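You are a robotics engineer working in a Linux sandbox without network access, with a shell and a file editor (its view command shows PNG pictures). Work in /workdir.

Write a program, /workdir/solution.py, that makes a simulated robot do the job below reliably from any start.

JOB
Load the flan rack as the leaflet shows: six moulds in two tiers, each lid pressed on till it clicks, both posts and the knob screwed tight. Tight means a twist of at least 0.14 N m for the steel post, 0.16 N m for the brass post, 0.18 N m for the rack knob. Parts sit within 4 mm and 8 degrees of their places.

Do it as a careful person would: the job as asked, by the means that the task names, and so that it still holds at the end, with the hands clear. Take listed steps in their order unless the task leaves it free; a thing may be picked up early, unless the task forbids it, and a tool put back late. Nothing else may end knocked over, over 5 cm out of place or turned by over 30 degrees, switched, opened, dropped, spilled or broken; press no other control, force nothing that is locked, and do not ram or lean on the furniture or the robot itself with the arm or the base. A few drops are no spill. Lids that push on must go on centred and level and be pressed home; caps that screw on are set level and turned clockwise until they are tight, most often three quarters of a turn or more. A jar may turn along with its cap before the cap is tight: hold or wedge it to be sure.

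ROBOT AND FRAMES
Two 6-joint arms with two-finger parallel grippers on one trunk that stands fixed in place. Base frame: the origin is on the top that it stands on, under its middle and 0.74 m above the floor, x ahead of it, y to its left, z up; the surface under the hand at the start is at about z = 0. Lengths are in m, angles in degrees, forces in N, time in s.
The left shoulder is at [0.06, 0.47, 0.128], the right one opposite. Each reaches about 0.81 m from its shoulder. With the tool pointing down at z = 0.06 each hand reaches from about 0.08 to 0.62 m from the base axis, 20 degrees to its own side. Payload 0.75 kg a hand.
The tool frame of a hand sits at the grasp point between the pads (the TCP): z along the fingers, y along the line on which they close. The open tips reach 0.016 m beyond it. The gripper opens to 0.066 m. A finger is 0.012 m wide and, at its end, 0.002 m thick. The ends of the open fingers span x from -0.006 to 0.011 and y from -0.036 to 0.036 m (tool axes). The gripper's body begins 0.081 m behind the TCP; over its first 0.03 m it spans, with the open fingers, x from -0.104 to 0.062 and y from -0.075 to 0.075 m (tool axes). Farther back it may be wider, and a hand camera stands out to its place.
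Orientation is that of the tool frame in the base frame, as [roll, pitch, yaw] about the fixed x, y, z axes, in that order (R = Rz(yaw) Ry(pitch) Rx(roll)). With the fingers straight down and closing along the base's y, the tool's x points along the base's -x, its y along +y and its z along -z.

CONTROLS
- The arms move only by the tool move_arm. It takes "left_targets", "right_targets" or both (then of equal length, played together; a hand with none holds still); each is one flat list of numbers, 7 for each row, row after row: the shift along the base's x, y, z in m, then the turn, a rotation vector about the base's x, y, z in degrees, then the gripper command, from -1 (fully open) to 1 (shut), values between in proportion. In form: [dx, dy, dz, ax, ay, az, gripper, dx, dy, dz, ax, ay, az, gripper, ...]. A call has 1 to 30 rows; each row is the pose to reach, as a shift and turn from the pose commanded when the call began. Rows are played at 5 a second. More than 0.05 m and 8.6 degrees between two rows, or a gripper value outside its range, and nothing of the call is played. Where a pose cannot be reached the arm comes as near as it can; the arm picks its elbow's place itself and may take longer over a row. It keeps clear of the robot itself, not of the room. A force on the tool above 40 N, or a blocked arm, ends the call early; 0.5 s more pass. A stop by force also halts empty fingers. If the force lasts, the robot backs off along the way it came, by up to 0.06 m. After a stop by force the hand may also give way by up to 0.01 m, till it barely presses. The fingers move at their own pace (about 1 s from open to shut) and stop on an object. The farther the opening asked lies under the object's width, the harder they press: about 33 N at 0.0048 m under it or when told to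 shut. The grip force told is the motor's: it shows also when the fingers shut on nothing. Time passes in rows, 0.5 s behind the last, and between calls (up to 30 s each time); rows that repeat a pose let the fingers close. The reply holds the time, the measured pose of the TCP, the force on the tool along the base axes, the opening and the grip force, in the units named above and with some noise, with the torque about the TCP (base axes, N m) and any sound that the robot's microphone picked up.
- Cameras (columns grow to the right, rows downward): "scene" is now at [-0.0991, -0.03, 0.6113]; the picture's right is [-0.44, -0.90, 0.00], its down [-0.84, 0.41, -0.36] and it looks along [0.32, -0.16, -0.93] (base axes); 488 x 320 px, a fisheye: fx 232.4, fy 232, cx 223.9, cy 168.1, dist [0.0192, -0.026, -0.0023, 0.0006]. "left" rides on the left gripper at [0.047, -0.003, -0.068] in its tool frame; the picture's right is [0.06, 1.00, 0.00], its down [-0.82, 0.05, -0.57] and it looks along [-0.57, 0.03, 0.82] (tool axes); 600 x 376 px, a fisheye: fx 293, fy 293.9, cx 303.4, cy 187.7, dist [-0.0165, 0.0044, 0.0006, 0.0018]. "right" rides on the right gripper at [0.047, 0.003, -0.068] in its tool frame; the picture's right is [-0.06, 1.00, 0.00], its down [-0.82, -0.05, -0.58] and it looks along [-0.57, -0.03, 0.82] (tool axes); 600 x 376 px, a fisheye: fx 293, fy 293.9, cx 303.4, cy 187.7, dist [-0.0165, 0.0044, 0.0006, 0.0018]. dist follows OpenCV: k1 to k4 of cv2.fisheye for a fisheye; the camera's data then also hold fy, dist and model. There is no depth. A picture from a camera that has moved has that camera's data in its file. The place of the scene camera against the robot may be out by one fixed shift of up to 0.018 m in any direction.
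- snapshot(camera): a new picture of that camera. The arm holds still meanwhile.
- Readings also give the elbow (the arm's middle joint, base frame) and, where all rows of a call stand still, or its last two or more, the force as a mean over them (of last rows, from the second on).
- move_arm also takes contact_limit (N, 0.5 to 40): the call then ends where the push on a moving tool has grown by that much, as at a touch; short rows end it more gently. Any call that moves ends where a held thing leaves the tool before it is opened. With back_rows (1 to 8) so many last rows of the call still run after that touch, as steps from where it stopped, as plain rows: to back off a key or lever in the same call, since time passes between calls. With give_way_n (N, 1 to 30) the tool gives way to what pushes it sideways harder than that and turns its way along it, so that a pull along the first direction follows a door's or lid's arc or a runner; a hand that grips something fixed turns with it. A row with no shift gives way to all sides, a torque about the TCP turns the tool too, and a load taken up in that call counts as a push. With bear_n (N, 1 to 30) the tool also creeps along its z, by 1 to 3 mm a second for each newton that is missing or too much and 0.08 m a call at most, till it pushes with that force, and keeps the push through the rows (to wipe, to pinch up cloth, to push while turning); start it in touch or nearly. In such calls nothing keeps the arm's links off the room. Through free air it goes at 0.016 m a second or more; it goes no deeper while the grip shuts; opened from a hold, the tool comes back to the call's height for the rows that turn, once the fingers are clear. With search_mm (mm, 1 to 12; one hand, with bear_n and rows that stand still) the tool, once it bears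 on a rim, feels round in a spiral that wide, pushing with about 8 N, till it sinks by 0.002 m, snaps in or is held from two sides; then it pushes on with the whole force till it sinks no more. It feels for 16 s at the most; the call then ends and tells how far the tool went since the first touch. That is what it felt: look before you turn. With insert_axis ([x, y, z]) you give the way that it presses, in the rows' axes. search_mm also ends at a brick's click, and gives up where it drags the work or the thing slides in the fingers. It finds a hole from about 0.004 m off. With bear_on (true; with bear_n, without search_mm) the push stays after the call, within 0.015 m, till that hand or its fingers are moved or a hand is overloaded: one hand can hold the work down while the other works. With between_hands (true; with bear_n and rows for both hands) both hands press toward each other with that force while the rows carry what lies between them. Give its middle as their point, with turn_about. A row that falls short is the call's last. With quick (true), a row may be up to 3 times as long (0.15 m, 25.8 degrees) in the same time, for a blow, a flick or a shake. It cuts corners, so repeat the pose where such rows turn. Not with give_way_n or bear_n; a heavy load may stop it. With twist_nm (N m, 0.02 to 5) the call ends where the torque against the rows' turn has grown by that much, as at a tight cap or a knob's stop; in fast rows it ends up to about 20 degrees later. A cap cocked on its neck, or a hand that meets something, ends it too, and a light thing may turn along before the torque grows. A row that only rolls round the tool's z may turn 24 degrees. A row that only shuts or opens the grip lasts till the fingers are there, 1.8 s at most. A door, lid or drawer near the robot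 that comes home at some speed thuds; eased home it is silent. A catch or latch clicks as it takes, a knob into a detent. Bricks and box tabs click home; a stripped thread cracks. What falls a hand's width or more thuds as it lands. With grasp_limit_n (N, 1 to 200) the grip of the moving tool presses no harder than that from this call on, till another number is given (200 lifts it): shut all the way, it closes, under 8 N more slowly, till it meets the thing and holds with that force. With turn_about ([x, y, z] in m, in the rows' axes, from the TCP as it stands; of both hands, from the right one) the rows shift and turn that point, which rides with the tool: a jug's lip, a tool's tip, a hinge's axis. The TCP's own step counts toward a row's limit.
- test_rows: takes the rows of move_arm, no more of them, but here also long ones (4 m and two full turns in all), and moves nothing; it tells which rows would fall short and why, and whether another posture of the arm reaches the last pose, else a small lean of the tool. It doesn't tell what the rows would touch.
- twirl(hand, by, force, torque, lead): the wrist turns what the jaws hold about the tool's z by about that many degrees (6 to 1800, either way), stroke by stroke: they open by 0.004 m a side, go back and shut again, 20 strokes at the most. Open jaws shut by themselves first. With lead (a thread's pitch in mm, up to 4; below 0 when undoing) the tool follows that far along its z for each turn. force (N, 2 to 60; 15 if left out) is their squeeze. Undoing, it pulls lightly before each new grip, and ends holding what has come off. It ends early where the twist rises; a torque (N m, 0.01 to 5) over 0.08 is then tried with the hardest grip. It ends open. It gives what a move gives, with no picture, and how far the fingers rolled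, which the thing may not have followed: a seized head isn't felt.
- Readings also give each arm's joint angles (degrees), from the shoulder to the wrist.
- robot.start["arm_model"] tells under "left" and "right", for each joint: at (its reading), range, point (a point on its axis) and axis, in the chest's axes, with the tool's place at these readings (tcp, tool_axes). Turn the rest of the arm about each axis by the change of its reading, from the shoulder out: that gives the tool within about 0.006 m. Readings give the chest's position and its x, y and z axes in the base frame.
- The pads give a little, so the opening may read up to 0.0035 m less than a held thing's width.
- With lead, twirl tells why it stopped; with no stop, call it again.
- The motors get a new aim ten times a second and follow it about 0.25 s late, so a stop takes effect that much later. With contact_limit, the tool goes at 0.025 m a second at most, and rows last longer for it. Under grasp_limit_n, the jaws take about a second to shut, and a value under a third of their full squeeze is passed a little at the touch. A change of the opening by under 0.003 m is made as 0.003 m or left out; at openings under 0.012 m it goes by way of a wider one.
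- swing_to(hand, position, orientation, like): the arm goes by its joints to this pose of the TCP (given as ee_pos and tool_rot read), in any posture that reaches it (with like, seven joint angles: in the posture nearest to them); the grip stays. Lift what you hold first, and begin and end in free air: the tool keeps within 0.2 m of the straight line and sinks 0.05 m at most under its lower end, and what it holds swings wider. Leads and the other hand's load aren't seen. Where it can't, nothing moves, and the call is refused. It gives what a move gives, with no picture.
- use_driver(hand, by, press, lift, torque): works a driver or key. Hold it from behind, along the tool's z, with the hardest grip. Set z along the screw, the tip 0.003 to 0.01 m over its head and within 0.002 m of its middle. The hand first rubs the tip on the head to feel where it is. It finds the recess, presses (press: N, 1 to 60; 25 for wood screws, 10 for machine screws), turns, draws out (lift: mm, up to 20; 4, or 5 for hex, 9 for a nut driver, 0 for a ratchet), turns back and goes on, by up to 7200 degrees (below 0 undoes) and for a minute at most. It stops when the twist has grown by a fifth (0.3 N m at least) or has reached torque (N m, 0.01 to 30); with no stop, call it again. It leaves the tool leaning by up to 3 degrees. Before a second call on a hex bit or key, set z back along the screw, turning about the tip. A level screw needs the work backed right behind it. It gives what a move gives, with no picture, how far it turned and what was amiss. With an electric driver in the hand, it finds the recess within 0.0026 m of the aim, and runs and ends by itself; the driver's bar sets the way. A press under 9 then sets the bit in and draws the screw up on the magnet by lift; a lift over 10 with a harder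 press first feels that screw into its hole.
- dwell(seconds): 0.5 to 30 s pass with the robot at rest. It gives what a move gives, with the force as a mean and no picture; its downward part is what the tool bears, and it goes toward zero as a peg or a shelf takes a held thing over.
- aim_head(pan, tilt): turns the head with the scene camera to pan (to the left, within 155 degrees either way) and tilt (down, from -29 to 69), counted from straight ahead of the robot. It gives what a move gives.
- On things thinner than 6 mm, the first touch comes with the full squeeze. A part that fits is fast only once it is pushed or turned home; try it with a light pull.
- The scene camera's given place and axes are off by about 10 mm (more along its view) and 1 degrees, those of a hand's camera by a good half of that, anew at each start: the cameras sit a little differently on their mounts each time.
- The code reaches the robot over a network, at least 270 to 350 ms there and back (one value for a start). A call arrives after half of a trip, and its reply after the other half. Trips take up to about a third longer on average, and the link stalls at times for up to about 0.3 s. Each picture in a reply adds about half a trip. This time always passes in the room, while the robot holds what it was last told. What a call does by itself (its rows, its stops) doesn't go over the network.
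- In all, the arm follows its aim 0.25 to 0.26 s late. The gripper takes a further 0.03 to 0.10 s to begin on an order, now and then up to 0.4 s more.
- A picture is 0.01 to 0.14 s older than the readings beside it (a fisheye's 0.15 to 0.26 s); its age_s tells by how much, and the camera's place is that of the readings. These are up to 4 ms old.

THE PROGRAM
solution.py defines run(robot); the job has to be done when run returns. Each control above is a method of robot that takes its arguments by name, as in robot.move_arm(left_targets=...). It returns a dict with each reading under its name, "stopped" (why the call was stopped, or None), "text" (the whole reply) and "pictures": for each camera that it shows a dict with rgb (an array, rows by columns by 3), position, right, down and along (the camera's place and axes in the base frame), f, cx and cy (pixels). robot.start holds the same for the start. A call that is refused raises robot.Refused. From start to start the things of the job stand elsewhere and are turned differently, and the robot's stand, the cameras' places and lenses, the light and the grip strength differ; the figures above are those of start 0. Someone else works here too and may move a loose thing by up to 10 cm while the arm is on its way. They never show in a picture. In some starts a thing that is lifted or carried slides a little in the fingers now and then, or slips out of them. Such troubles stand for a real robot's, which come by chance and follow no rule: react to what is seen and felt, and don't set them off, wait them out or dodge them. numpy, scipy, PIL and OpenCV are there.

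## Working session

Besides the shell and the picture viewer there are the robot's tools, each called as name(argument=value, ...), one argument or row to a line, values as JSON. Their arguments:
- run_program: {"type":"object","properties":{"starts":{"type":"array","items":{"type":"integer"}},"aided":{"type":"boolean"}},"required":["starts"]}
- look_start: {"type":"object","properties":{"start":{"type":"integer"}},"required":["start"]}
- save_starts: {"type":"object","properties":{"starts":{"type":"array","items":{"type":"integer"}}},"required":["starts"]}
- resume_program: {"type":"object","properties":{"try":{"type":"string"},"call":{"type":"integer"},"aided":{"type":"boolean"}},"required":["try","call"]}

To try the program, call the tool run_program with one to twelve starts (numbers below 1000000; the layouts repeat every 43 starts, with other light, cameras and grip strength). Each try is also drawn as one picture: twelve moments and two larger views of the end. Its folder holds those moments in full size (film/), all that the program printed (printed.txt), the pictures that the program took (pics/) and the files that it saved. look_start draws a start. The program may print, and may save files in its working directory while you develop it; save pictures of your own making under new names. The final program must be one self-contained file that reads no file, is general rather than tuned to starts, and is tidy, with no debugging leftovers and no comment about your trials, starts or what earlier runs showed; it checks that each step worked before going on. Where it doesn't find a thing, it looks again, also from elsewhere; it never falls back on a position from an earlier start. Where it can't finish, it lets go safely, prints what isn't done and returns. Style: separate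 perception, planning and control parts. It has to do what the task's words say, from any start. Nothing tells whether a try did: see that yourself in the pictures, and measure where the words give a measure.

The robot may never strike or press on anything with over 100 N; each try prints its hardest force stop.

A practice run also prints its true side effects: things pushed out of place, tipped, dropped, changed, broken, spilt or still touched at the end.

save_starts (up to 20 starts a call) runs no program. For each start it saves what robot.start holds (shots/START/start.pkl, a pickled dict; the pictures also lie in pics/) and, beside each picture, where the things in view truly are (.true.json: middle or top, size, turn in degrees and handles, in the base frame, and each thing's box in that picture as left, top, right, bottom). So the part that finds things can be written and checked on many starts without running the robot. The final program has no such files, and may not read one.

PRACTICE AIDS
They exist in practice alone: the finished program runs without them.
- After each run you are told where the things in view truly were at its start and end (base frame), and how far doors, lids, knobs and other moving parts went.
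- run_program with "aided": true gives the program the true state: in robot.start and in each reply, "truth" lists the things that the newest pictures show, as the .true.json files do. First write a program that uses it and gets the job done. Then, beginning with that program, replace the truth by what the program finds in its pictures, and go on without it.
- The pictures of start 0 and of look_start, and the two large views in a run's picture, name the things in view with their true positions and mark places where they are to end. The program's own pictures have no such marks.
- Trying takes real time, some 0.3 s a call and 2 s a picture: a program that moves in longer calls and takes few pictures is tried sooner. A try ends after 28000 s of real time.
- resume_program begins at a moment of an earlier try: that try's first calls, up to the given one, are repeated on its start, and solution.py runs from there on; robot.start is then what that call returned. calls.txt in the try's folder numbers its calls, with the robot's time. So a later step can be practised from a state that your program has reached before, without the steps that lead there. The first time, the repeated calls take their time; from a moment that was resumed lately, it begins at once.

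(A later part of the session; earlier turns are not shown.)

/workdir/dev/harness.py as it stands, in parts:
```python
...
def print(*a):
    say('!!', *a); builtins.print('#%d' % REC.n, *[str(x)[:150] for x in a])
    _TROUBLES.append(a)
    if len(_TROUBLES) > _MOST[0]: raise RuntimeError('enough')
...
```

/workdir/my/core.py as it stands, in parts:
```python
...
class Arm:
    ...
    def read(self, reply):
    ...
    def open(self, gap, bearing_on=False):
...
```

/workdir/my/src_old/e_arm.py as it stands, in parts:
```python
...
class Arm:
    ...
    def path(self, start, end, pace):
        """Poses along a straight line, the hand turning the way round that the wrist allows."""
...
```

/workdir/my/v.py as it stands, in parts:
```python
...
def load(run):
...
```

```bash
cd /workdir; awk 'NR>=945 && NR<=1200' runs/044_start39/calls.txt | awk '{printf "%s:%s:%s  ", $1,$2,substr($4,1,4)} NR%8==0{print ""}'; echo; ls runs/044_start39/pics | grep png | grep -E '^1[0-9]{3}' | tr '\n' ' '
```

```text
945:1687.9:move  946:1692.2:move  947:1692.6:snap  948:1695.3:move  949:1697.2:move  950:1698.3:move  951:1699.7:move  952:1703.3:move  
953:1704.4:move  954:1705.9:move  955:1708.0:move  956:1710.2:move  957:1710.6:snap  958:1714.1:move  959:1714.4:snap  960:1719.3:move  
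961:1719.7:snap  962:1723.0:move  963:1723.3:snap  964:1725.2:move  965:1727.1:move  966:1728.3:move  967:1729.4:move  968:1731.3:move  
969:1733.4:move  970:1738.1:move  971:1738.4:snap  972:1741.5:move  973:1742.8:move  974:1744.1:move  975:1746.4:move  976:1748.0:move  
977:1750.1:move  978:1753.4:move  979:1754.4:move  980:1756.1:move  981:1757.9:move  982:1760.7:move  983:1761.0:snap  984:1764.3:move  
985:1764.7:snap  986:1769.9:move  987:1771.0:swin  988:1776.1:move  989:1778.8:move  990:1779.1:snap  991:1782.2:move  992:1782.6:snap  
993:1786.2:move  994:1786.6:snap  995:1789.4:move  996:1789.8:snap  997:1793.0:move  998:1793.4:snap  999:1796.5:move  1000:1796.8:snap  
1001:1804.0:move  1002:1805.2:move  1003:1805.5:snap  1004:1812.7:move  1005:1814.0:move  1006:1814.3:snap  1007:1817.6:move  1008:1817.9:snap  
1009:1820.4:move  1010:1823.1:move  1011:1823.4:snap  1012:1826.5:move  1013:1826.8:snap  1014:1830.5:move  1015:1830.9:snap  1016:1833.8:move  
1017:1834.1:snap  1018:1837.4:move  1019:1837.7:snap  1020:1840.8:move  1021:1841.1:snap  1022:1848.2:move  1023:1849.5:move  1024:1849.8:snap  
1025:1856.9:move  1026:1858.2:move  1027:1858.5:snap  1028:1861.8:move  1029:1862.2:snap  1030:1865.6:move  1031:1868.5:move  1032:1868.9:snap  
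1033:1871.9:move  1034:1872.2:snap  1035:1876.0:move  1036:1876.3:snap  1037:1879.2:move  1038:1879.5:snap  1039:1882.8:move  1040:1883.1:snap  
1041:1886.2:move  1042:1886.6:snap  1043:1893.7:move  1044:1895.0:move  1045:1895.5:snap  1046:1902.6:move  1047:1903.9:move  1048:1904.2:snap  
1049:1907.5:move  1050:1907.9:snap  1051:1910.3:move  1052:1913.2:move  1053:1913.5:snap  1054:1916.6:move  1055:1917.0:snap  1056:1920.7:move  
1057:1921.0:snap  1058:1923.9:move  1059:1924.2:snap  1060:1927.5:move  1061:1927.8:snap  1062:1930.9:move  1063:1931.3:snap  1064:1938.4:move  
1065:1939.6:move  1066:1940.0:snap  1067:1947.1:move  1068:1948.3:move  1069:1948.7:snap  1070:1952.0:move  1071:1952.3:snap  1072:1966.4:move  
1073:1966.7:snap  1074:1970.3:move  1075:1970.6:snap  1076:1972.7:move  1077:1974.6:move  1078:1975.8:move  1079:1977.1:move  1080:1978.3:move  
1081:1979.6:move  1082:1980.9:move  1083:1982.1:move  1084:1983.2:move  1085:1985.1:move  1086:1987.1:move  1087:1992.1:move  1088:1992.4:snap  
1089:1995.5:move  1090:1997.9:move  1091:1999.0:move  1092:2000.6:move  1093:2002.5:move  1094:2007.2:move  1095:2007.6:snap  1096:2012.5:move  
1097:2012.9:snap  1098:2016.1:move  1099:2016.4:snap  1100:2018.3:move  1101:2020.1:move  1102:2021.2:move  1103:2023.0:move  1104:2025.1:move  
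1105:2029.8:move  1106:2030.2:snap  1107:2033.4:move  1108:2034.7:move  1109:2036.0:move  1110:2037.2:move  1111:2039.3:move  1112:2041.3:move  
1113:2044.6:move  1114:2046.1:move  1115:2047.5:move  1116:2048.6:move  1117:2050.1:move  1118:2051.9:move  1119:2054.6:move  1120:2055.0:snap  
1121:2058.2:move  1122:2058.5:snap  1123:2063.8:move  1124:2064.1:snap  1125:2066.7:move  1126:2067.0:snap  1127:2068.6:move  1128:2070.5:move  
1129:2072.7:move  1130:2074.0:move  1131:2075.3:move  1132:2076.5:move  1133:2077.8:move  1134:2079.1:move  1135:2080.3:move  1136:2082.2:move  
1137:2083.2:swin  1138:2085.3:move  1139:2090.5:move  1140:2093.6:move  1141:2094.0:snap  1142:2097.1:move  1143:2097.4:snap  1144:2101.1:move  
1145:2101.5:snap  1146:2104.3:move  1147:2104.7:snap  1148:2107.9:move  1149:2108.3:snap  1150:2111.4:move  1151:2111.7:snap  1152:2118.9:move  
1153:2120.2:move  1154:2120.6:snap  1155:2127.6:move  1156:2128.9:move  1157:2129.2:snap  1158:2132.5:move  1159:2132.9:snap  1160:2135.5:move  
1161:2138.6:move  1162:2138.9:snap  1163:2142.0:move  1164:2142.3:snap  1165:2146.0:move  1166:2146.4:snap  1167:2149.2:move  1168:2149.6:snap  
1169:2152.8:move  1170:2153.1:snap  1171:2156.2:move  1172:2156.5:snap  1173:2163.7:move  1174:2164.9:move  1175:2165.3:snap  1176:2172.4:move  
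1177:2173.7:move  1178:2174.0:snap  1179:2177.3:move  1180:2177.7:snap  1181:2186.6:move  1182:2186.9:snap  1183:2192.3:move  1184:2192.6:snap  
1185:2195.2:move  1186:2195.6:snap  1187:2197.1:move  1188:2198.5:move  1189:2200.3:move  1190:2201.6:move  1191:2202.7:move  1192:2205.0:move  
1193:2207.1:move  1194:2212.5:move  1195:2212.9:snap  1196:2215.2:move  1197:2216.5:move  1198:2217.8:move  1199:2219.0:move  1200:2221.9:move  

1006_right.png 1016_right.png 1018_right.png 1020_right.png 1022_right.png 1031_right.png 1043_right.png 1045_right.png 1050_left.png 1052_left.png 1054_left.png 1056_left.png 1058_left.png 1060_left.png 1063_left.png 1066_left.png 1068_left.png 1071_right.png 1073_right.png 1076_right.png 1078_right.png 1080_right.png 1082_right.png 1085_right.png 1088_right.png 1090_right.png 1093_left.png 1095_left.png 1097_left.png 1099_left.png 1101_left.png 1103_left.png 1106_left.png 1109_left.png 1111_left.png 1114_right.png 1116_right.png 1118_right.png 1120_right.png 1123_right.png 1125_right.png 1128_right.png 1131_right.png 1133_right.png 1135_right.png 1137_right.png 1150_right.png 1157_right.png 1159_right.png 1161_right.png 1169_right.png 1183_right.png 1185_right.png 1187_right.png 1189_right.png 1204_left.png 1206_left.png 1208_left.png 1210_left.png 1212_left.png 1214_left.png 1217_left.png 1220_left.png 1222_left.png 1226_right.png 1228_right.png 1230_right.png 1232_right.png 1234_right.png 1236_right.png 1239_right.png 1242_right.png 1244_right.png 1246_right.png 1248_right.png 1250_right.png 1259_right.png 1310_right.png 1317_right.png 1346_right.png 1375_right.png 1405_right.png 1431_right.png 1456_right.png 1482_right.png 
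```

```bash
cd /workdir; cat src/g_job.py
```

```text
# ======================================================================================
# The job
# ======================================================================================
TIER = [MOULD] * 3 + [LID] * 3
LEAFLET = TIER + [STEEL, SHELF, BRASS] + TIER + [COVER, KNOB]
PATIENCE = 20
STAGING_REACH = 0.53
SURE = 0.35
TWIST_MARGIN = 0.03
THREAD_PLAY = 14 * MM


class Job:
    """Knows where the rack and the loose parts are, and works through the leaflet."""

    def __init__(self, robot):
        self.arms = [Arm(robot, 'left'), Arm(robot, 'right')]
        self.shoulders = [arm.kin.shoulder for arm in self.arms]
        self.rack = self.ground = self.slack = None
        self.loose, self.missed, self.doubts, self.fixed, self.surveys = [], [], [], TRUNK, 0

    # ---------------------------------------------------------------- getting about
    def obstacles(self, without=None):
        things = self.loose + (self.rack.parts if self.rack else [])
        held = [arm.held for arm in self.arms]
        return np.vstack([self.fixed, part_obstacles(t for t in things if t is not without and t not in held)])

    def go(self, arm, goal, avoiding=()):
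        for stop in waypoints(arm.tool, goal):
            arm.follow(route(arm.kin, arm.tool, stop, arm.points(), np.vstack([self.obstacles(), *avoiding])))

    def park(self, arm):
        goal = park_pose(arm.kin)
        if np.linalg.norm(step_between(arm.tool, goal)[:3]) > 30 * MM:
            self.go(arm, goal)

    def travel(self, arm, goal, avoiding=()):
        for other in self.arms:
            if other is not arm:
                self.park(other)
        self.go(arm, goal, avoiding)

    # ---------------------------------------------------------------- finding things
    def overview(self):
        pictures = []
        for arm in self.arms:
            arm.aim_fingers(FULL_GAP)
            for tool in overview_poses(arm.kin, self.surveys):
                self.travel(arm, tool)
                pictures.append(arm.look())
        self.surveys += 1
        return pictures

    def pinned(self, pictures):
        return [arm.pin(picture) for arm in self.arms for picture in pictures if picture.camera == arm.side]

    def circle_plate(self, arm, kind, place):
        """Sightings of a plate from several sides."""
        sightings = []
        for tool in calibration_poses(arm.kin, place):
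            if arm.kin.stretch(tool) < arm.kin.longest:
                self.travel(arm, tool)
                picture = arm.look()
                fit = sight_plate(picture, kind, place)
                if fit.support > 0.5:
                    sightings.append((picture.joints, inverse(fit.pose) @ picture.pose))
                    place = fit.pose[:3, 3] * [1, 1, 0]
        if len(sightings) < 4:
            raise Trouble('the %s does not show well enough' % kind.name)
        return sightings

    def prepare(self):
        """Calibrate the arms, one on the base and one on the shelf, and take stock of the table."""
        for arm in self.arms:
            arm.draw_in()
        pictures = self.overview()
        for arm in self.arms:
            own = [picture for picture in pictures if picture.camera == arm.side]
            arm.mount = finger_mount(own, arm.kin, arm.offsets)
        places = find_plates(self.pinned(pictures))
        arms = sorted(self.arms, key=lambda arm: flat_distance(arm.kin.shoulder, places[0])
                      - flat_distance(arm.kin.shoulder, places[1]))
        plates = [Thing(kind, upright(place)) for kind, place in zip((BASE, SHELF), places)]
        sightings = [self.circle_plate(arm, plate.kind, plate.position) for arm, plate in zip(arms, plates)]
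        mounts = [arm.mount for arm in arms]
        for _ in range(2):
            ground = Ground(self.pinned(pictures), plates)
            for arm, plate, seen, mount in zip(arms, plates, sightings, mounts):
                arm.offsets, arm.mount, plate.pose = solve_calibration(
                    arm.kin, mount, seen, ground.level(plate.position, PLATE_RADIUS))
        base = plates[0]
        second = best_sighting([picture for picture in self.pinned(pictures) if picture.camera == arms[1].side],
                               base.position, partial(sight_plate, kind=BASE, near=base.position))
        if second.support < 0.5:
            raise Trouble('the %s hand does not see the base' % arms[1].side)
        turns = shoulder_errors([arm.kin.shoulder for arm in arms], [base.pose, second.pose])
        for arm, turn in zip(arms, turns):
            arm.offsets[0] += turn * arm.kin.swing
        base.pose = upright(arms[0].kin.shoulder, turns[0]) @ pose(-arms[0].kin.shoulder) @ base.pose
        self.rack = Rack(base)
        self.note_stock(pictures)

    def astray(self):
        """The parts that lie on the rack, but not in their places."""
        return [thing for thing in self.loose if self.rack.bears(thing)]

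    def out_of_order(self, thing):
        return self.rack.bears(thing) or lies(thing.pose)

    def missing(self):
        """The kinds of which a part is unaccounted for."""
        return [kind for kind in STOCK if sum(thing.kind is kind for thing in self.rack.parts + self.loose) < STOCK[kind]]

    def note_table(self, pictures, known):
        self.ground, found = take_stock(self.pinned(pictures), self.rack.parts + known, self.shoulders, self.missed)
        self.loose, self.fixed = known + found, ground_obstacles(self.ground)

    def note_stock(self, pictures):
        """Find the loose parts. One that is not on the table is looked for on top of the other things."""
        known = self.astray()
        self.note_table(pictures, known)
        for kind in self.missing():
            if kind.period:
                hide_things(self.pinned(pictures), [thing for thing in self.loose if thing.kind.period])
                fit = search_propped_plate(pictures, kind)
            else:
                arm = min(self.arms, key=lambda arm: flat_distance(arm.kin.shoulder, self.rack.base.position))
                fit = search_stray(self.look_round(arm, self.rack.top()[0].position), kind, self.rack)
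            if fit.support > 0.55:
                known.append(Thing(kind, fit.pose))
                self.note_table(pictures, known)

    def survey(self):
        """Look over the whole table again. The rack is taken to be where it was while a part lies across it."""
        pictures = self.overview()
        fit = best_sighting(pictures, self.rack.base.position,
                            partial(search_rack, rack=self.rack, blockers=solids_of(self.astray())))
        if fit.support > SURE and not self.astray():
            self.note_rack(fit.pose)
        self.note_stock(pictures)
        if fit.support < SURE and not self.astray():
            raise Trouble('the rack is not in view')

    def others(self, thing):
        return solids_of(other for other in self.loose + self.rack.parts if other is not thing)

    def note_pose(self, thing, fit):
        if fit.support < SURE:
            self.loose.remove(thing)
            self.missed.append(thing)
            raise Trouble('the %s is not where it was seen' % thing.kind.name)
        thing.pose = at_rest(fit.pose, (2 if thing.kind.period else 4) * DEG)

    def refind(self, arm, thing, within):
        """Update the pose of a loose thing from a new picture."""
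        tilt = (8 if self.rack.bears(thing) else 0.4) * DEG
        self.note_pose(thing, sight_loose(arm.look(), thing, within, self.others(thing), tilt))

    def look_round(self, arm, place):
        """Pictures of a place from several sides."""
        pictures = []
        arm.aim_fingers(FULL_GAP)
        for tool in views_round(arm.kin, place, self.obstacles()):
            self.travel(arm, tool)
            pictures.append(arm.look())
        if not pictures:
            raise Trouble('the %s hand cannot get a near view' % arm.side)
        return pictures

    def refind_fallen_post(self, arm, post):
        """Update the pose of a fallen post, which does not show well enough in one picture."""
        place = post.extent[0]
        pictures = self.look_round(arm, place)
        if self.rack.bears(post):
            fit = search_stray(pictures, post.kind, self.rack)
        else:
            hide_things(pictures, [thing for thing in self.loose + self.rack.parts if thing is not post])
            fit = search_lying_post(pictures, post.kind, Grid(place - 0.12, place + 0.12))
        self.note_pose(post, fit)

    def approach(self, move, target, into_seat):
        """Look at the thing from near by. Gives the move that suits what shows; None if the choice no longer holds."""
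        arm, thing, axis = move.arm, move.thing, move.thing.pose[:3, 2]
        arm.aim_fingers(FULL_GAP)
        if thing.kind in POSTS and self.out_of_order(thing):
            self.refind_fallen_post(arm, thing)
        else:
            anywhere_near = part_obstacles([thing]) + [0, 0, 0.1, 0, 0]
            self.travel(arm, viewpoint(arm.kin, thing, thing.pose @ move.grasp, self.obstacles()), [anywhere_near])
            self.refind(arm, thing, 30 * MM)
        if thing.pose[:3, 2] @ axis < np.cos(35 * DEG):
            return None
        return plan_move(arm, thing, target, self.obstacles(thing), into_seat)

    def note_rack(self, seen):
        """Note where the rack is. A plate on top that shows turned may have turned alone, and is to be put on anew."""
        top, turn = self.rack.parts[-1], yaw_of(inverse(self.rack.base.pose) @ seen)
        self.rack.move_to(seen)
        if top.kind in (SHELF, COVER) and abs(wrap(turn, top.kind.period)) > 3 * DEG:
            self.loose.append(self.rack.parts.pop())
            self.rack.move_to(turned(seen, -turn))
            raise Trouble('the %s has turned' % top.kind.name)

    def see_rack(self, picture, blockers=()):
        """The base's pose as this picture shows it."""
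        fit = sight_rack(picture, self.rack, [*blockers, *solids_of(
            thing for thing in self.loose if all(thing is not arm.held for arm in self.arms))])
        if fit.support < SURE:
            raise Trouble('the rack is not where it was seen')
        return fit.pose

    def see_hold(self, arm, picture):
        """Note how the held thing sits in the fingers now; tells whether that shows."""
        fit = sight_held(picture, arm.held.kind, arm.tool, arm.hold)
        if not arm.grips(arm.held.kind):
            raise Trouble('the %s has left the hand' % arm.held.kind.name)
        if fit.support > SURE:
            arm.hold = inverse(arm.tool) @ fit.pose
        return fit.support > SURE

    def preview(self, move, seat):
        """Look at the seat with the empty hand, turned as it will be when it brings the part; gives the seat as seen."""
        arm, kind = move.arm, move.thing.kind
        arm.aim_fingers(FULL_GAP)
        tool = raised(turned(self.rack.base.pose @ seat, move.turn) @ move.grasp, kind.entry)
        self.hover(arm, tool, lift_needed(tool[None], hand_points(FULL_GAP), self.obstacles(), 4 * MM)[0])
        picture = arm.look()
        self.note_rack(self.see_rack(picture))
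        if kind is not LID:
            return seat
        mould = self.rack.open_mould()
        fit = sight_seated_mould(picture, mould.pose, self.others(mould))
        if fit.support < SURE:
            raise Trouble('the mould that is to get its lid does not show')
        mould.pose = fit.pose
        return self.rack.seat(kind)

    # ---------------------------------------------------------------- choosing
    def best_move(self, things, target, into_seat):
        return cheapest(plan_move(arm, thing, target, self.obstacles(thing), into_seat)
                        for thing in things for arm in self.arms)

    def spots_for(self, thing, arm):
        """Free places on the table, near the thing and well within this arm's reach."""
        others = [other for other in self.loose + self.rack.parts if other is not thing]
        size = max(thing.kind.radius, thing.kind.height / 2)
        return free_spots(self.ground, others, size, [thing.position, arm.kin.shoulder], 0.3)

    def rescue(self, thing):
        """The move that puts a part back on the table, and its place there.

        That is upright, unless the part lies pointing a way in which it is awkward to stand up.
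        """
        obstacles, plans = self.obstacles(thing), []
        homeless = lies(thing.pose) or self.rack.bears(Thing(thing.kind, thing.home))
        for arm in self.arms:
            for spot in self.spots_for(thing, arm) if homeless else [thing.home]:
                move = plan_move(arm, thing, spot, obstacles, False)
                plans += [(move, spot)] if move else []
                plans += plan_turning(arm, thing, spot, obstacles) if lies(thing.pose) else []
        if not plans:
            self.missed.append(thing)
            raise Trouble('neither hand can set the %s right' % thing.kind.name)
        return min(plans, key=lambda plan: plan[0].cost)

    def choose(self, kind, target):
        """The next move for a part of this kind, and the spot on the table for it, unless it goes to its seat.

        A part that is astray or lies is set right first; one that the wrong hand reaches is put ready for the other.
        """
        for thing in self.loose:
            if self.out_of_order(thing):
                return self.rescue(thing)
        things = [thing for thing in self.loose if thing.kind is kind]
        things = [thing for thing in things if thing.staged] or things
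        if not things:
            self.missed.clear()
            raise Trouble('no %s is in view' % kind.name)
        direct = self.best_move(things, target, True)
        if direct and (things[0].staged or tilt_of(-direct.grasp) < 9 * DEG):
            return direct, None
        spots = free_spots(self.ground, self.loose + self.rack.parts, kind.radius, self.shoulders, STAGING_REACH)
        second = self.best_move([Thing(kind, spot) for spot in spots], target, True)
        first = second and self.best_move(things, second.thing.pose, False)
        if first and (not direct or first.cost + second.cost + STAGING_COST < direct.cost):
            return first, second.thing.pose
        if not direct:
            raise Trouble('neither hand can bring the %s to its place' % kind.name)
        return direct, None

    # ---------------------------------------------------------------- taking and putting
    def grasp(self, arm, thing, grasp):
        """From over the thing, bring the fingers round it and shut them."""
        kind, tool = thing.kind, thing.pose @ grasp
        arm.shunned.append(tool)
        arm.move(raised(tool, thing.clear - 5 * MM), 10 * MM)
        arm.settle(tool, tolerance=1.5 * MM)
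        arm.move(tool, 10 * MM)
        arm.centre(tool)
        if np.linalg.norm(step_between(arm.tool, tool)[:3]) > 5 * MM:
            raise Trouble('the fingers do not get round the %s' % kind.name)
< truncated lines 304-332 >
...  """Open the fingers and raise them straight up till they are clear of the thing."""
        arm.open(thing.kind.opening)
        rise = thing.extent[1, 2] + 8 * MM - apply(arm.tool, TIP)[2]
        if rise > 0:
            arm.lift(rise)

    def lay_down(self, arm):
        """Put the held thing on the table: at its home, if the way in which it sits in the fingers allows that."""
        thing = arm.held
        thing.home = plan_laying(arm, self.spots_for(thing, arm), self.obstacles())
        self.hover(arm, thing.home @ inverse(arm.hold), 8 * MM)
        if not lies(thing.pose) and not lies(thing.home):
            self.see_hold(arm, arm.look())
        tool = thing.home @ inverse(arm.hold)
        arm.move(raised(tool, 5 * MM), 6 * MM)
        arm.move(raised(tool, -3 * MM), 2 * MM, touching=True)
        thing.pose = thing.home
        self.release(arm, thing)

    def enter(self, arm, kind, tool, reach):
        """Dip the part in the fingers into the mouth of its seat; tells whether it has gone in.

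        Where it lands on the rim, it is lifted and tried again, first in the same spot, then around it.
        """
        foot, drop = arm.hold[:3, 3], min(kind.entry - kind.rest, 6 * MM)
        mouth = raised(tool, kind.entry)

        def height():
            return apply(arm.tool, foot)[2] - apply(mouth, foot)[2]

        arm.move(arm.before_dip(mouth, foot, 5 * MM), 6 * MM)
        arm.sounds.clear()
        rim, depth = -np.inf, max(arm.give(foot, 9), 7 * MM)
        for shift in [np.zeros(3)] * 2 + list(reach * heading(np.array([0, 180, 120, 300, 60, 240]) * DEG)):
            arm.settle(pose(shift) @ mouth, foot, arm.dip_way(foot))
            arm.dip(foot, -depth - height(), depth + 2 * MM)
            if kind is LID and height() > -drop:
                arm.press(10)
            rim = max(rim, height())
            if arm.clicked() or height() < max(-0.5 * drop, rim - 0.7 * drop):
                return True
            arm.dip(foot, 5 * MM - height(), 2.5 * MM)
        return False

    def sink(self, arm, kind, tool):
        """Lower the part, which has entered its seat, all the way."""
        def height():
            return step_between(tool, arm.tool)[2] - kind.rest

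        foot = arm.hold[:3, 3]
        depth = max(arm.give(foot, 4), 4 * MM)
        if kind.period:
            arm.move(raised(tool, -2 * MM), 2.5 * MM, touching=True)
        if height() > 0.5 * MM:
            arm.dip(foot, -depth - height(), depth + 1.5 * MM)
        if not -8 * MM < height() < (6 if kind.period else 3.5) * MM:
            raise Trouble('the %s does not go into its seat' % kind.name)

    def line_up(self, arm, seat):
        """Bring the held part over its seat and take a last look; gives the tool's pose that seats it."""
        kind = arm.held.kind
        self.hover(arm, self.rack.base.pose @ seat @ inverse(arm.hold), kind.entry)
        picture = arm.look()
        if not self.see_hold(arm, picture):
            raise Trouble('the %s does not sit right in the hand' % kind.name)
        if not kind.period:
            base = self.see_rack(picture, Thing(kind, arm.tool @ arm.hold).solids())
            if kind is not LID:
                self.note_rack(base)
            elif flat_distance(base[:3, 3], self.rack.base.position) > 5 * MM:
                raise Trouble('the rack has moved')
        return self.rack.base.pose @ seat @ inverse(arm.hold)

    def on_stud(self, arm, seat):
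        """Whether a picture, too, shows the part in the fingers down on its stud."""
        kind, picture = arm.held.kind, arm.look()
        if not self.see_hold(arm, picture):
            return False
        self.note_rack(self.see_rack(picture, Thing(kind, arm.tool @ arm.hold).solids()))
        off = (inverse(self.rack.base.pose @ seat) @ arm.tool @ arm.hold)[:3, 3]
        return np.hypot(*off[:2]) < 3 * MM and off[2] < kind.entry - 2.5 * MM

    def insert(self, arm, seat):
        """Put the held part into its seat."""
        thing, kind = arm.held, arm.held.kind
        for reach in (1.4 * MM, 2.2 * MM, 3 * MM):
            tool = self.line_up(arm, seat)
            if self.enter(arm, kind, tool, reach):
                self.sink(arm, kind, tool)
                if not kind.twist or self.on_stud(arm, seat):
                    thing.pose = self.rack.base.pose @ seat
                    return
                arm.lift(kind.entry, pace=5 * MM)
        raise Trouble('the %s does not find its way in' % kind.name)

    def press_home(self, arm):
        """Let go of the lid, so that it lies level, and press beside its knob till it clicks."""
        arm.open(LID.width + 6 * MM)
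        for force in (22, 27, 32):
            if arm.clicked():
                return
            try:
                arm.press(force)
            except Trouble:
                arm.relax()
        if not arm.clicked():
            raise Trouble('the lid does not click')

    def sits_right(self, arm, thing, seat):
        """Look at a part that has been put in its seat, note where it is, and tell whether that will do."""
        kind = thing.kind
        arm.aim_fingers(FULL_GAP)
        self.travel(arm, viewpoint(arm.kin, thing, arm.tool, self.obstacles()))
        picture = arm.look()
        if not kind.period:
            self.note_rack(self.see_rack(picture))
        place = self.rack.base.pose @ seat
        fit = sight_placed(picture, kind, place, self.others(thing))
        if fit.support < SURE:
            raise Trouble('the %s does not show in its place' % kind.name)
        off = inverse(place) @ fit.pose
        thing.pose = upright(fit.pose[:3, 3], yaw_of(fit.pose))
        return (np.hypot(*off[:2, 3]) < (6 if kind.period else 5) * MM and abs(off[2, 3]) < 4 * MM
                and tilt_of(off) < 5 * DEG and abs(yaw_of(off)) < 2.5 * DEG)

    def reseat(self, move, seat):
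        """Take a part that sits askew, lift it a little and set it down in its place."""
        arm, thing, kind = move.arm, move.thing, move.thing.kind
        arm.aim_fingers(kind.opening)
        self.travel(arm, raised(thing.pose @ move.grasp, kind.clear))
        self.grasp(arm, thing, move.grasp)
        if kind.period:
            tool = self.rack.base.pose @ seat @ inverse(arm.hold)
            arm.lift(4 * MM, pace=5 * MM)
            arm.move(raised(tool, 4 * MM), 5 * MM)
            self.sink(arm, kind, tool)
        else:
            arm.held = thing
            arm.lift(MOULD.entry + 6 * MM, pace=5 * MM)
            self.insert(arm, seat)
        self.release(arm, thing)

    def inspect(self, move, seat):
        """Make sure that the part sits in its seat, setting it right if need be."""
        thing = move.thing
        for _ in range(2):
            if self.sits_right(move.arm, thing, seat):
                break
            self.reseat(move, seat)
        else:
            if not self.sits_right(move.arm, thing, seat):
                raise Trouble('the %s does not sit in its place' % thing.kind.name)
        place = self.rack.base.pose @ seat
        thing.pose = turned(place, yaw_of(inverse(place) @ thing.pose))

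    def add(self, kind):
        """Put the next part on the rack, or bring it a stage nearer."""
        seat = self.rack.seat(kind)
        move, spot = self.choose(kind, self.rack.base.pose @ seat)
        tool = move.thing.pose @ move.grasp
        try:
            if spot is None:
                self.put_on(move, seat)
            else:
                self.put_ready(move, spot)
        except Trouble:
            move.arm.shunned.append(tool)
            raise

    def put_ready(self, move, spot):
        """Take the thing and stand it on this spot of the table."""
        move = self.approach(move, spot, False)
        if move is None:
            return
        move.thing.staged, move.thing.home = not self.out_of_order(move.thing), turned(spot, move.turn)
        self.take(move)
        self.lay_down(move.arm)

    def put_on(self, move, seat):
        """Take the thing and put it in its seat on the rack."""
        seat = self.preview(move, seat)
        move = self.approach(move, self.rack.base.pose @ seat, True)
        if move is None:
            return
        arm, thing, kind, seat = move.arm, move.thing, move.thing.kind, turned(seat, move.turn)
        thing.home = thing.pose
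        self.take(move)
        self.insert(arm, seat)
        if kind.twist:
            arm.held, self.slack = None, arm
        elif kind is LID:
            self.press_home(arm)
            self.release(arm, thing)
            try:
                self.inspect(move, seat)
            except Trouble as trouble:
                self.doubts.append('a lid has clicked, but %s' % trouble)
                self.clear_hands()
                thing.pose = self.rack.base.pose @ seat
        else:
            self.release(arm, thing)
            self.inspect(move, seat)
        self.loose.remove(thing)
        self.rack.parts.append(thing)

    # ---------------------------------------------------------------- screwing
    def start_thread(self, arm, thing):
        """Turn the part, which is still in the fingers, so that its thread takes, and let go of it."""
        arm.swivel(arm.hold[:3, 3], min(arm.roll_left(1), 150 * DEG))
        arm.open(thing.kind.width + THREAD_PLAY, bearing_on=True)

    def back_to_thread(self, arm, thing):
        """After a trouble, come over the part that is being screwed on. If it has gone, it is to be put on again."""
        kind = thing.kind
        arm.aim_fingers(kind.width + THREAD_PLAY)
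        tool = upright(thing.position) @ grasp_of(kind, arm.kin.azimuth(thing.position), 0)
        self.travel(arm, raised(tool, kind.rest + kind.clear))
        try:
            self.see_thread(arm, thing, kind.rest / 2)
        except Trouble:
            self.rack.parts.remove(thing)
            self.slack = None
            raise

    def see_thread(self, arm, thing, height):
        """Look at the part that is being screwed on; gives its height over its seat."""
        fit = sight(arm.look(), thing.kind, raised(thing.pose, height), tilt=DEG)
        if fit.support < SURE:
            raise Trouble('the %s does not show on its stud' % thing.kind.name)
        shift = (apply(fit.pose, thing.kind.tips * UP) - thing.position) * [1, 1, 0]
        self.rack.move_to(pose(shift) @ self.rack.base.pose)
        return fit.pose[2, 3] - thing.position[2]

    def regrip(self, arm, thing, height, squeeze):
        """Roll the open fingers back and take the part on the wrist's axis; gives its height over its seat."""
        for share in (1 / 3, 1 / 2, 1):
            arm.roll(-share * arm.roll_left(-1))
            arm.idle_twists.append(-arm.twist)
        height = self.see_thread(arm, thing, height)
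        arm.centre(raised(upright(thing.position) @ grasp_of(thing.kind, tool_yaw(arm.tool), 0), height))
        arm.shut(squeeze)
        if not arm.grips(thing.kind):
            raise Trouble('the fingers have not got the %s' % thing.kind.name)
        return height

    def tighten(self):
        """Screw the last part down, stroke by stroke, till it bears its twist.

        The knob's twist passes through both posts, so they get as much. The steel post gets more still,
        and a second stroke, lest it give way later and turn the shelf.
        """
        arm, thing = self.slack, self.rack.parts[-1]
        kind, height, squeeze, borne = thing.kind, thing.kind.rest, thing.kind.squeeze, 0.0
        goal = KNOB.twist + TWIST_MARGIN * (3 if kind is STEEL else 1)
        if arm.grips(kind):
            self.start_thread(arm, thing)
        else:
            self.back_to_thread(arm, thing)
        arm.move(raised(upright(thing.position) @ grasp_of(kind, tool_yaw(arm.tool), 0), height), 5 * MM)
        for _ in range(14):
            height = self.regrip(arm, thing, height, squeeze)
            earlier, borne = borne, arm.wind(goal, snug=borne > 0)
            if borne >= kind.twist + TWIST_MARGIN and (kind is not STEEL or earlier > arm.SNUG):
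                self.slack = None
                self.release(arm, thing)
                return
            if borne > arm.SNUG:
                squeeze = min(1.25 * squeeze, 50)
            arm.open(kind.width + THREAD_PLAY)
        raise Trouble('the %s does not come tight' % kind.name)

    # ---------------------------------------------------------------- the whole
    def clear_hands(self):
        """Put down what is held and bring the hands up."""
        for arm in self.arms:
            if arm.held and arm.grips(arm.held.kind):
                self.rise(arm)
                self.lay_down(arm)
            if arm.grip > 0.99:
                arm.open(min(arm.gap + 14 * MM, FULL_GAP))
            self.rise(arm)

    def rise(self, arm):
        """Raise the hand clear of all things, and draw it in if the arm is stretched out."""
        if not arm.aim_known:
            arm.relax()
        height = lift_needed(arm.tool[None], arm.points(), self.obstacles(), 15 * MM)[0]
        if height > 0:
            arm.lift(height)
        if arm.kin.stretch(arm.tool) > arm.kin.longest - 8 * MM:
            arm.move(arm.kin.drawn_in(arm.tool, 10 * MM), 10 * MM)

    def undone(self):
        placed = len(self.rack.parts) - 1 if self.rack else 0
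        tighten = ['tighten the ' + self.rack.parts[-1].kind.name] if self.slack else []
        return tighten + ['put on a ' + kind.name for kind in LEAFLET[placed:]]

    def step(self):
        if self.rack is None:
            self.prepare()
        elif self.slack:
            self.tighten()
        else:
            self.add(LEAFLET[len(self.rack.parts) - 1])

    def work(self):
        """Go step by step. After any trouble, clear the hands and look over the table before trying again.

        It is also looked over after each part while others are unaccounted for, since they might be in the way.
        """
        in_vain, fewest, in_order = 0, np.inf, True
        while self.undone() and in_vain < PATIENCE:
            try:
                if not in_order:
                    self.clear_hands()
                    if self.rack:
                        self.survey()
                self.step()
                in_order = len(self.undone()) >= fewest or not self.missing()
            except (Trouble, ValueError) as trouble:
                print('Trouble: %s.' % trouble)
                in_order = False
            left = len(self.undone())
            in_vain, fewest = (0, left) if left < fewest else (in_vain + 1, fewest)
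        try:
            self.clear_hands()
            for arm in self.arms:
                self.park(arm)
        except Trouble as trouble:
            print('Trouble: %s.' % trouble)


def run(robot):
    job = Job(robot)
    job.work()
    for doubt in job.doubts:
        print('Not sure: %s.' % doubt)
    print('Not done: %s.' % ', '.join(job.undone()) if job.undone() else 'The rack is loaded.')
```

```bash
cd /workdir; cat > my/map39.py <<'E'
import sys,glob,json,os,re
import numpy as np
d=sys.argv[1]; lo=int(sys.argv[2]); hi=int(sys.argv[3])
calls=[l.split() for l in open(d+'/calls.txt')]
snaps=[c for c in calls if c[3]=='snapshot']
pics=sorted([p for p in glob.glob(d+'/pics/*.png')],key=lambda p:int(os.path.basename(p).split('_')[0]))
print(len(snaps),len(pics))
print([os.path.basename(p) for p in pics[:8]])
print(open(pics[-1][:-4]+'.json').read()[:1500])
for p in pics:
    n=int(os.path.basename(p).split('_')[0])
    if lo<=n<=hi:
        j=json.load(open(p[:-4]+'.json'))
        print(os.path.basename(p), j.get('t'), np.round(j['position'],3), np.round(j['along'],2), np.round(j['right'],2))
E
python my/map39.py runs/044_start39 975 1260
```

```text
229 232
['000_scene.png', '000_left.png', '000_right.png', '006_left.png', '008_left.png', '011_left.png', '013_left.png', '016_left.png']
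{"position": [0.3802, -0.0458, 0.2685], "right": [0.5527, -0.8321, 0.046], "down": [-0.6963, -0.4308, 0.574], "along": [-0.4579, -0.3493, -0.8175], "f": 293.0, "cx": 303.4, "cy": 187.7, "fy": 293.9, "dist": [-0.0165, 0.0044, 0.0006, 0.0018], "model": "fisheye", "age_s": 0.21}
979_right.png None [ 0.333 -0.056  0.227] [ 0.35  0.45 -0.82] [-0.82  0.57 -0.05]
993_right.png None [ 0.327 -0.064  0.262] [ 0.36  0.45 -0.82] [-0.83  0.56 -0.05]
995_right.png None [ 0.254 -0.118  0.233] [ 0.44  0.39 -0.81] [-0.72  0.69 -0.06]
997_right.png None [ 0.418 -0.233  0.147] [ 0.58 -0.07 -0.81] [ 0.06  1.   -0.05]
999_right.png None [ 0.423 -0.237  0.117] [ 0.59 -0.07 -0.8 ] [ 0.05  1.   -0.04]
1006_right.png None [ 0.244 -0.104  0.23 ] [ 0.56  0.22 -0.8 ] [-0.43  0.9  -0.05]
1016_right.png None [ 0.236 -0.106  0.262] [ 0.55  0.21 -0.81] [-0.42  0.91 -0.05]
1018_right.png None [ 0.31  -0.11   0.279] [ 0.38  0.44 -0.82] [-0.81  0.58 -0.06]
1020_right.png None [ 0.343 -0.428  0.214] [ 0.57  0.03 -0.82] [-0.13  0.99 -0.05]
1022_right.png None [ 0.362 -0.426  0.112] [ 0.57  0.04 -0.82] [-0.13  0.99 -0.04]
1031_right.png None [ 0.316 -0.11   0.279] [ 0.36  0.44 -0.82] [-0.82  0.57 -0.05]
1043_right.png None [ 0.299 -0.126  0.365] [ 0.38  0.43 -0.82] [-0.8   0.6  -0.06]
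1045_right.png None [ 0.312 -0.11   0.284] [ 0.36  0.44 -0.82] [-0.82  0.57 -0.05]
1050_left.png None [0.277 0.365 0.318] [ 0.54  0.08 -0.84] [-0.24  0.97 -0.06]
1052_left.png None [0.355 0.266 0.314] [ 0.65  0.11 -0.76] [-0.25  0.97 -0.07]
1054_left.png None [0.282 0.069 0.313] [ 0.65  0.12 -0.75] [-0.23  0.97 -0.05]
1056_left.png None [0.193 0.06  0.322] [ 0.51  0.1  -0.86] [-0.23  0.97 -0.02]
1058_left.png None [0.221 0.217 0.324] [ 0.52  0.08 -0.85] [-0.23  0.97 -0.05]
1060_left.png None [0.124 0.137 0.33 ] [ 0.38  0.09 -0.92] [-0.24  0.97 -0.  ]
1063_left.png None [0.152 0.23  0.316] [-0.51 -0.27 -0.82] [ 0.49 -0.87 -0.02]
1066_left.png None [0.067 0.276 0.331] [ 0.31  0.09 -0.95] [-0.23  0.97  0.01]
1068_left.png None [0.138 0.387 0.325] [ 0.55  0.07 -0.83] [-0.23  0.97 -0.07]
1071_right.png None [ 0.277 -0.373  0.312] [ 0.56 -0.16 -0.81] [ 0.2   0.98 -0.05]
1073_right.png None [ 0.354 -0.272  0.309] [ 0.69 -0.17 -0.71] [ 0.22  0.98 -0.03]
1076_right.png None [ 0.283 -0.073  0.309] [ 0.72 -0.17 -0.68] [ 0.22  0.98 -0.01]
1078_right.png None [ 0.196 -0.062  0.314] [ 0.59 -0.15 -0.79] [ 0.23  0.97 -0.02]
1080_right.png None [ 0.224 -0.225  0.315] [ 0.59 -0.15 -0.79] [ 0.21  0.98 -0.03]
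1082_right.png None [ 0.126 -0.143  0.317] [ 0.48 -0.14 -0.86] [ 0.22  0.97 -0.04]
1085_right.png None [ 0.16  -0.232  0.32 ] [-0.42  0.21 -0.88] [-0.46 -0.89  0.  ]
1088_right.png None [ 0.073 -0.285  0.317] [ 0.41 -0.14 -0.9 ] [ 0.21  0.98 -0.06]
1090_right.png None [ 0.143 -0.398  0.316] [ 0.58 -0.16 -0.8 ] [ 0.22  0.97 -0.04]
1093_left.png None [0.28  0.392 0.321] [ 0.57 -0.01 -0.82] [-0.1   0.99 -0.07]
1095_left.png None [0.363 0.291 0.314] [ 0.66  0.01 -0.75] [-0.11  0.99 -0.08]
1097_left.png None [0.291 0.096 0.312] [ 0.66  0.02 -0.75] [-0.1   0.99 -0.05]
1099_left.png None [0.202 0.085 0.321] [ 0.52  0.02 -0.85] [-0.1   0.99 -0.03]
1101_left.png None [0.23  0.244 0.323] [ 0.54 -0.   -0.84] [-0.09  0.99 -0.06]
1103_left.png None [0.132 0.163 0.328] [ 0.39  0.03 -0.92] [-0.11  0.99 -0.02]
1106_left.png None [0.164 0.244 0.316] [-0.54 -0.2  -0.81] [ 0.36 -0.93 -0.01]
1109_left.png None [0.075 0.3   0.329] [ 0.33  0.03 -0.94] [-0.1  1.  -0. ]
1111_left.png None [0.151 0.41  0.321] [ 0.57 -0.01 -0.82] [-0.09  0.99 -0.07]
1114_right.png None [ 0.281 -0.402  0.317] [ 0.58 -0.09 -0.81] [ 0.08  1.   -0.05]
1116_right.png None [ 0.362 -0.3    0.309] [ 0.69 -0.09 -0.72] [ 0.08  1.   -0.04]
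1118_right.png None [ 0.293 -0.1    0.308] [ 0.73 -0.07 -0.68] [ 0.08  1.   -0.02]
1120_right.png None [ 0.202 -0.09   0.315] [ 0.61 -0.07 -0.79] [ 0.08  1.   -0.03]
1123_right.png None [ 0.234 -0.252  0.316] [ 0.6  -0.07 -0.79] [ 0.07  1.   -0.04]
1125_right.png None [ 0.136 -0.167  0.317] [ 0.49 -0.08 -0.87] [ 0.08  1.   -0.05]
1128_right.png None [ 0.174 -0.246  0.319] [-0.45  0.14 -0.88] [-0.33 -0.94  0.01]
1131_right.png None [ 0.082 -0.308  0.319] [ 0.41 -0.09 -0.91] [ 0.08  0.99 -0.07]
1133_right.png None [ 0.15  -0.422  0.318] [ 0.59 -0.08 -0.8 ] [ 0.08  1.   -0.04]
1135_right.png None [ 0.296 -0.124  0.363] [ 0.4   0.41 -0.82] [-0.76  0.65 -0.04]
1137_right.png None [ 0.309 -0.105  0.258] [ 0.41  0.41 -0.82] [-0.76  0.65 -0.05]
1150_right.png None [ 0.361 -0.418  0.115] [ 0.57 -0.06 -0.82] [ 0.04  1.   -0.05]
1157_right.png None [ 0.316 -0.111  0.277] [ 0.35  0.44 -0.83] [-0.83  0.56 -0.05]
1159_right.png None [ 0.341 -0.429  0.214] [ 0.57  0.03 -0.82] [-0.13  0.99 -0.05]
1161_right.png None [ 0.364 -0.425  0.112] [ 0.57  0.04 -0.82] [-0.14  0.99 -0.04]
1169_right.png None [ 0.316 -0.112  0.284] [ 0.36  0.45 -0.82] [-0.83  0.56 -0.05]
1183_right.png None [ 0.302 -0.128  0.364] [ 0.36  0.45 -0.82] [-0.82  0.57 -0.05]
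1185_right.png None [ 0.308 -0.106  0.287] [ 0.44  0.38 -0.82] [-0.71  0.7  -0.06]
1187_right.png None [ 0.613 -0.392  0.146] [ 0.04  0.53 -0.85] [-1.    0.08  0.  ]
1189_right.png None [ 0.626 -0.39   0.124] [ 0.05  0.54 -0.84] [-1.    0.07 -0.02]
1204_left.png None [0.308 0.418 0.32 ] [ 0.56 -0.09 -0.82] [ 0.04  1.   -0.08]
1206_left.png None [0.386 0.323 0.314] [ 0.67 -0.09 -0.74] [ 0.03  1.   -0.09]
1208_left.png None [0.314 0.123 0.312] [ 0.67 -0.08 -0.74] [ 0.05  1.   -0.07]
1210_left.png None [0.226 0.112 0.322] [ 0.53 -0.06 -0.85] [ 0.04  1.   -0.05]
1212_left.png None [0.256 0.269 0.322] [ 0.54 -0.08 -0.84] [ 0.04  1.   -0.07]
1214_left.png None [0.156 0.188 0.328] [ 0.4  -0.04 -0.92] [ 0.03  1.   -0.03]
1217_left.png None [0.193 0.257 0.317] [-0.56 -0.14 -0.81] [ 0.23 -0.97  0.02]
1220_left.png None [0.102 0.325 0.329] [ 0.34 -0.05 -0.94] [ 0.04  1.   -0.04]
1222_left.png None [0.178 0.438 0.321] [ 0.57 -0.09 -0.82] [ 0.06  1.   -0.07]
1226_right.png None [ 0.306 -0.428  0.313] [ 0.56 -0.01 -0.83] [-0.07  1.   -0.05]
1228_right.png None [ 0.388 -0.326  0.311] [ 0.69  0.01 -0.72] [-0.06  1.   -0.04]
1230_right.png None [ 0.317 -0.128  0.307] [ 0.73  0.02 -0.68] [-0.06  1.   -0.03]
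1232_right.png None [ 0.228 -0.117  0.316] [ 0.6   0.01 -0.8 ] [-0.06  1.   -0.04]
1234_right.png None [ 0.258 -0.278  0.316] [ 0.6   0.01 -0.8 ] [-0.07  1.   -0.04]
1236_right.png None [ 0.16  -0.194  0.318] [ 0.49 -0.02 -0.87] [-0.06  1.   -0.05]
1239_right.png None [ 0.2   -0.262  0.319] [-0.48  0.07 -0.88] [-0.19 -0.98  0.03]
1242_right.png None [ 0.107 -0.333  0.319] [ 0.41 -0.04 -0.91] [-0.06  1.   -0.07]
1244_right.png None [ 0.177 -0.45   0.318] [ 0.57 -0.   -0.82] [-0.06  1.   -0.05]
1246_right.png None [ 0.308 -0.108  0.292] [ 0.38  0.44 -0.81] [-0.81  0.59 -0.05]
1248_right.png None [ 0.642 -0.389  0.149] [-0.25  0.47 -0.85] [-0.9  -0.44  0.02]
1250_right.png None [ 0.644 -0.385  0.113] [-0.26  0.47 -0.84] [-0.9  -0.43  0.03]
1259_right.png None [ 0.312 -0.111  0.286] [ 0.37  0.43 -0.82] [-0.8   0.6  -0.05]
```

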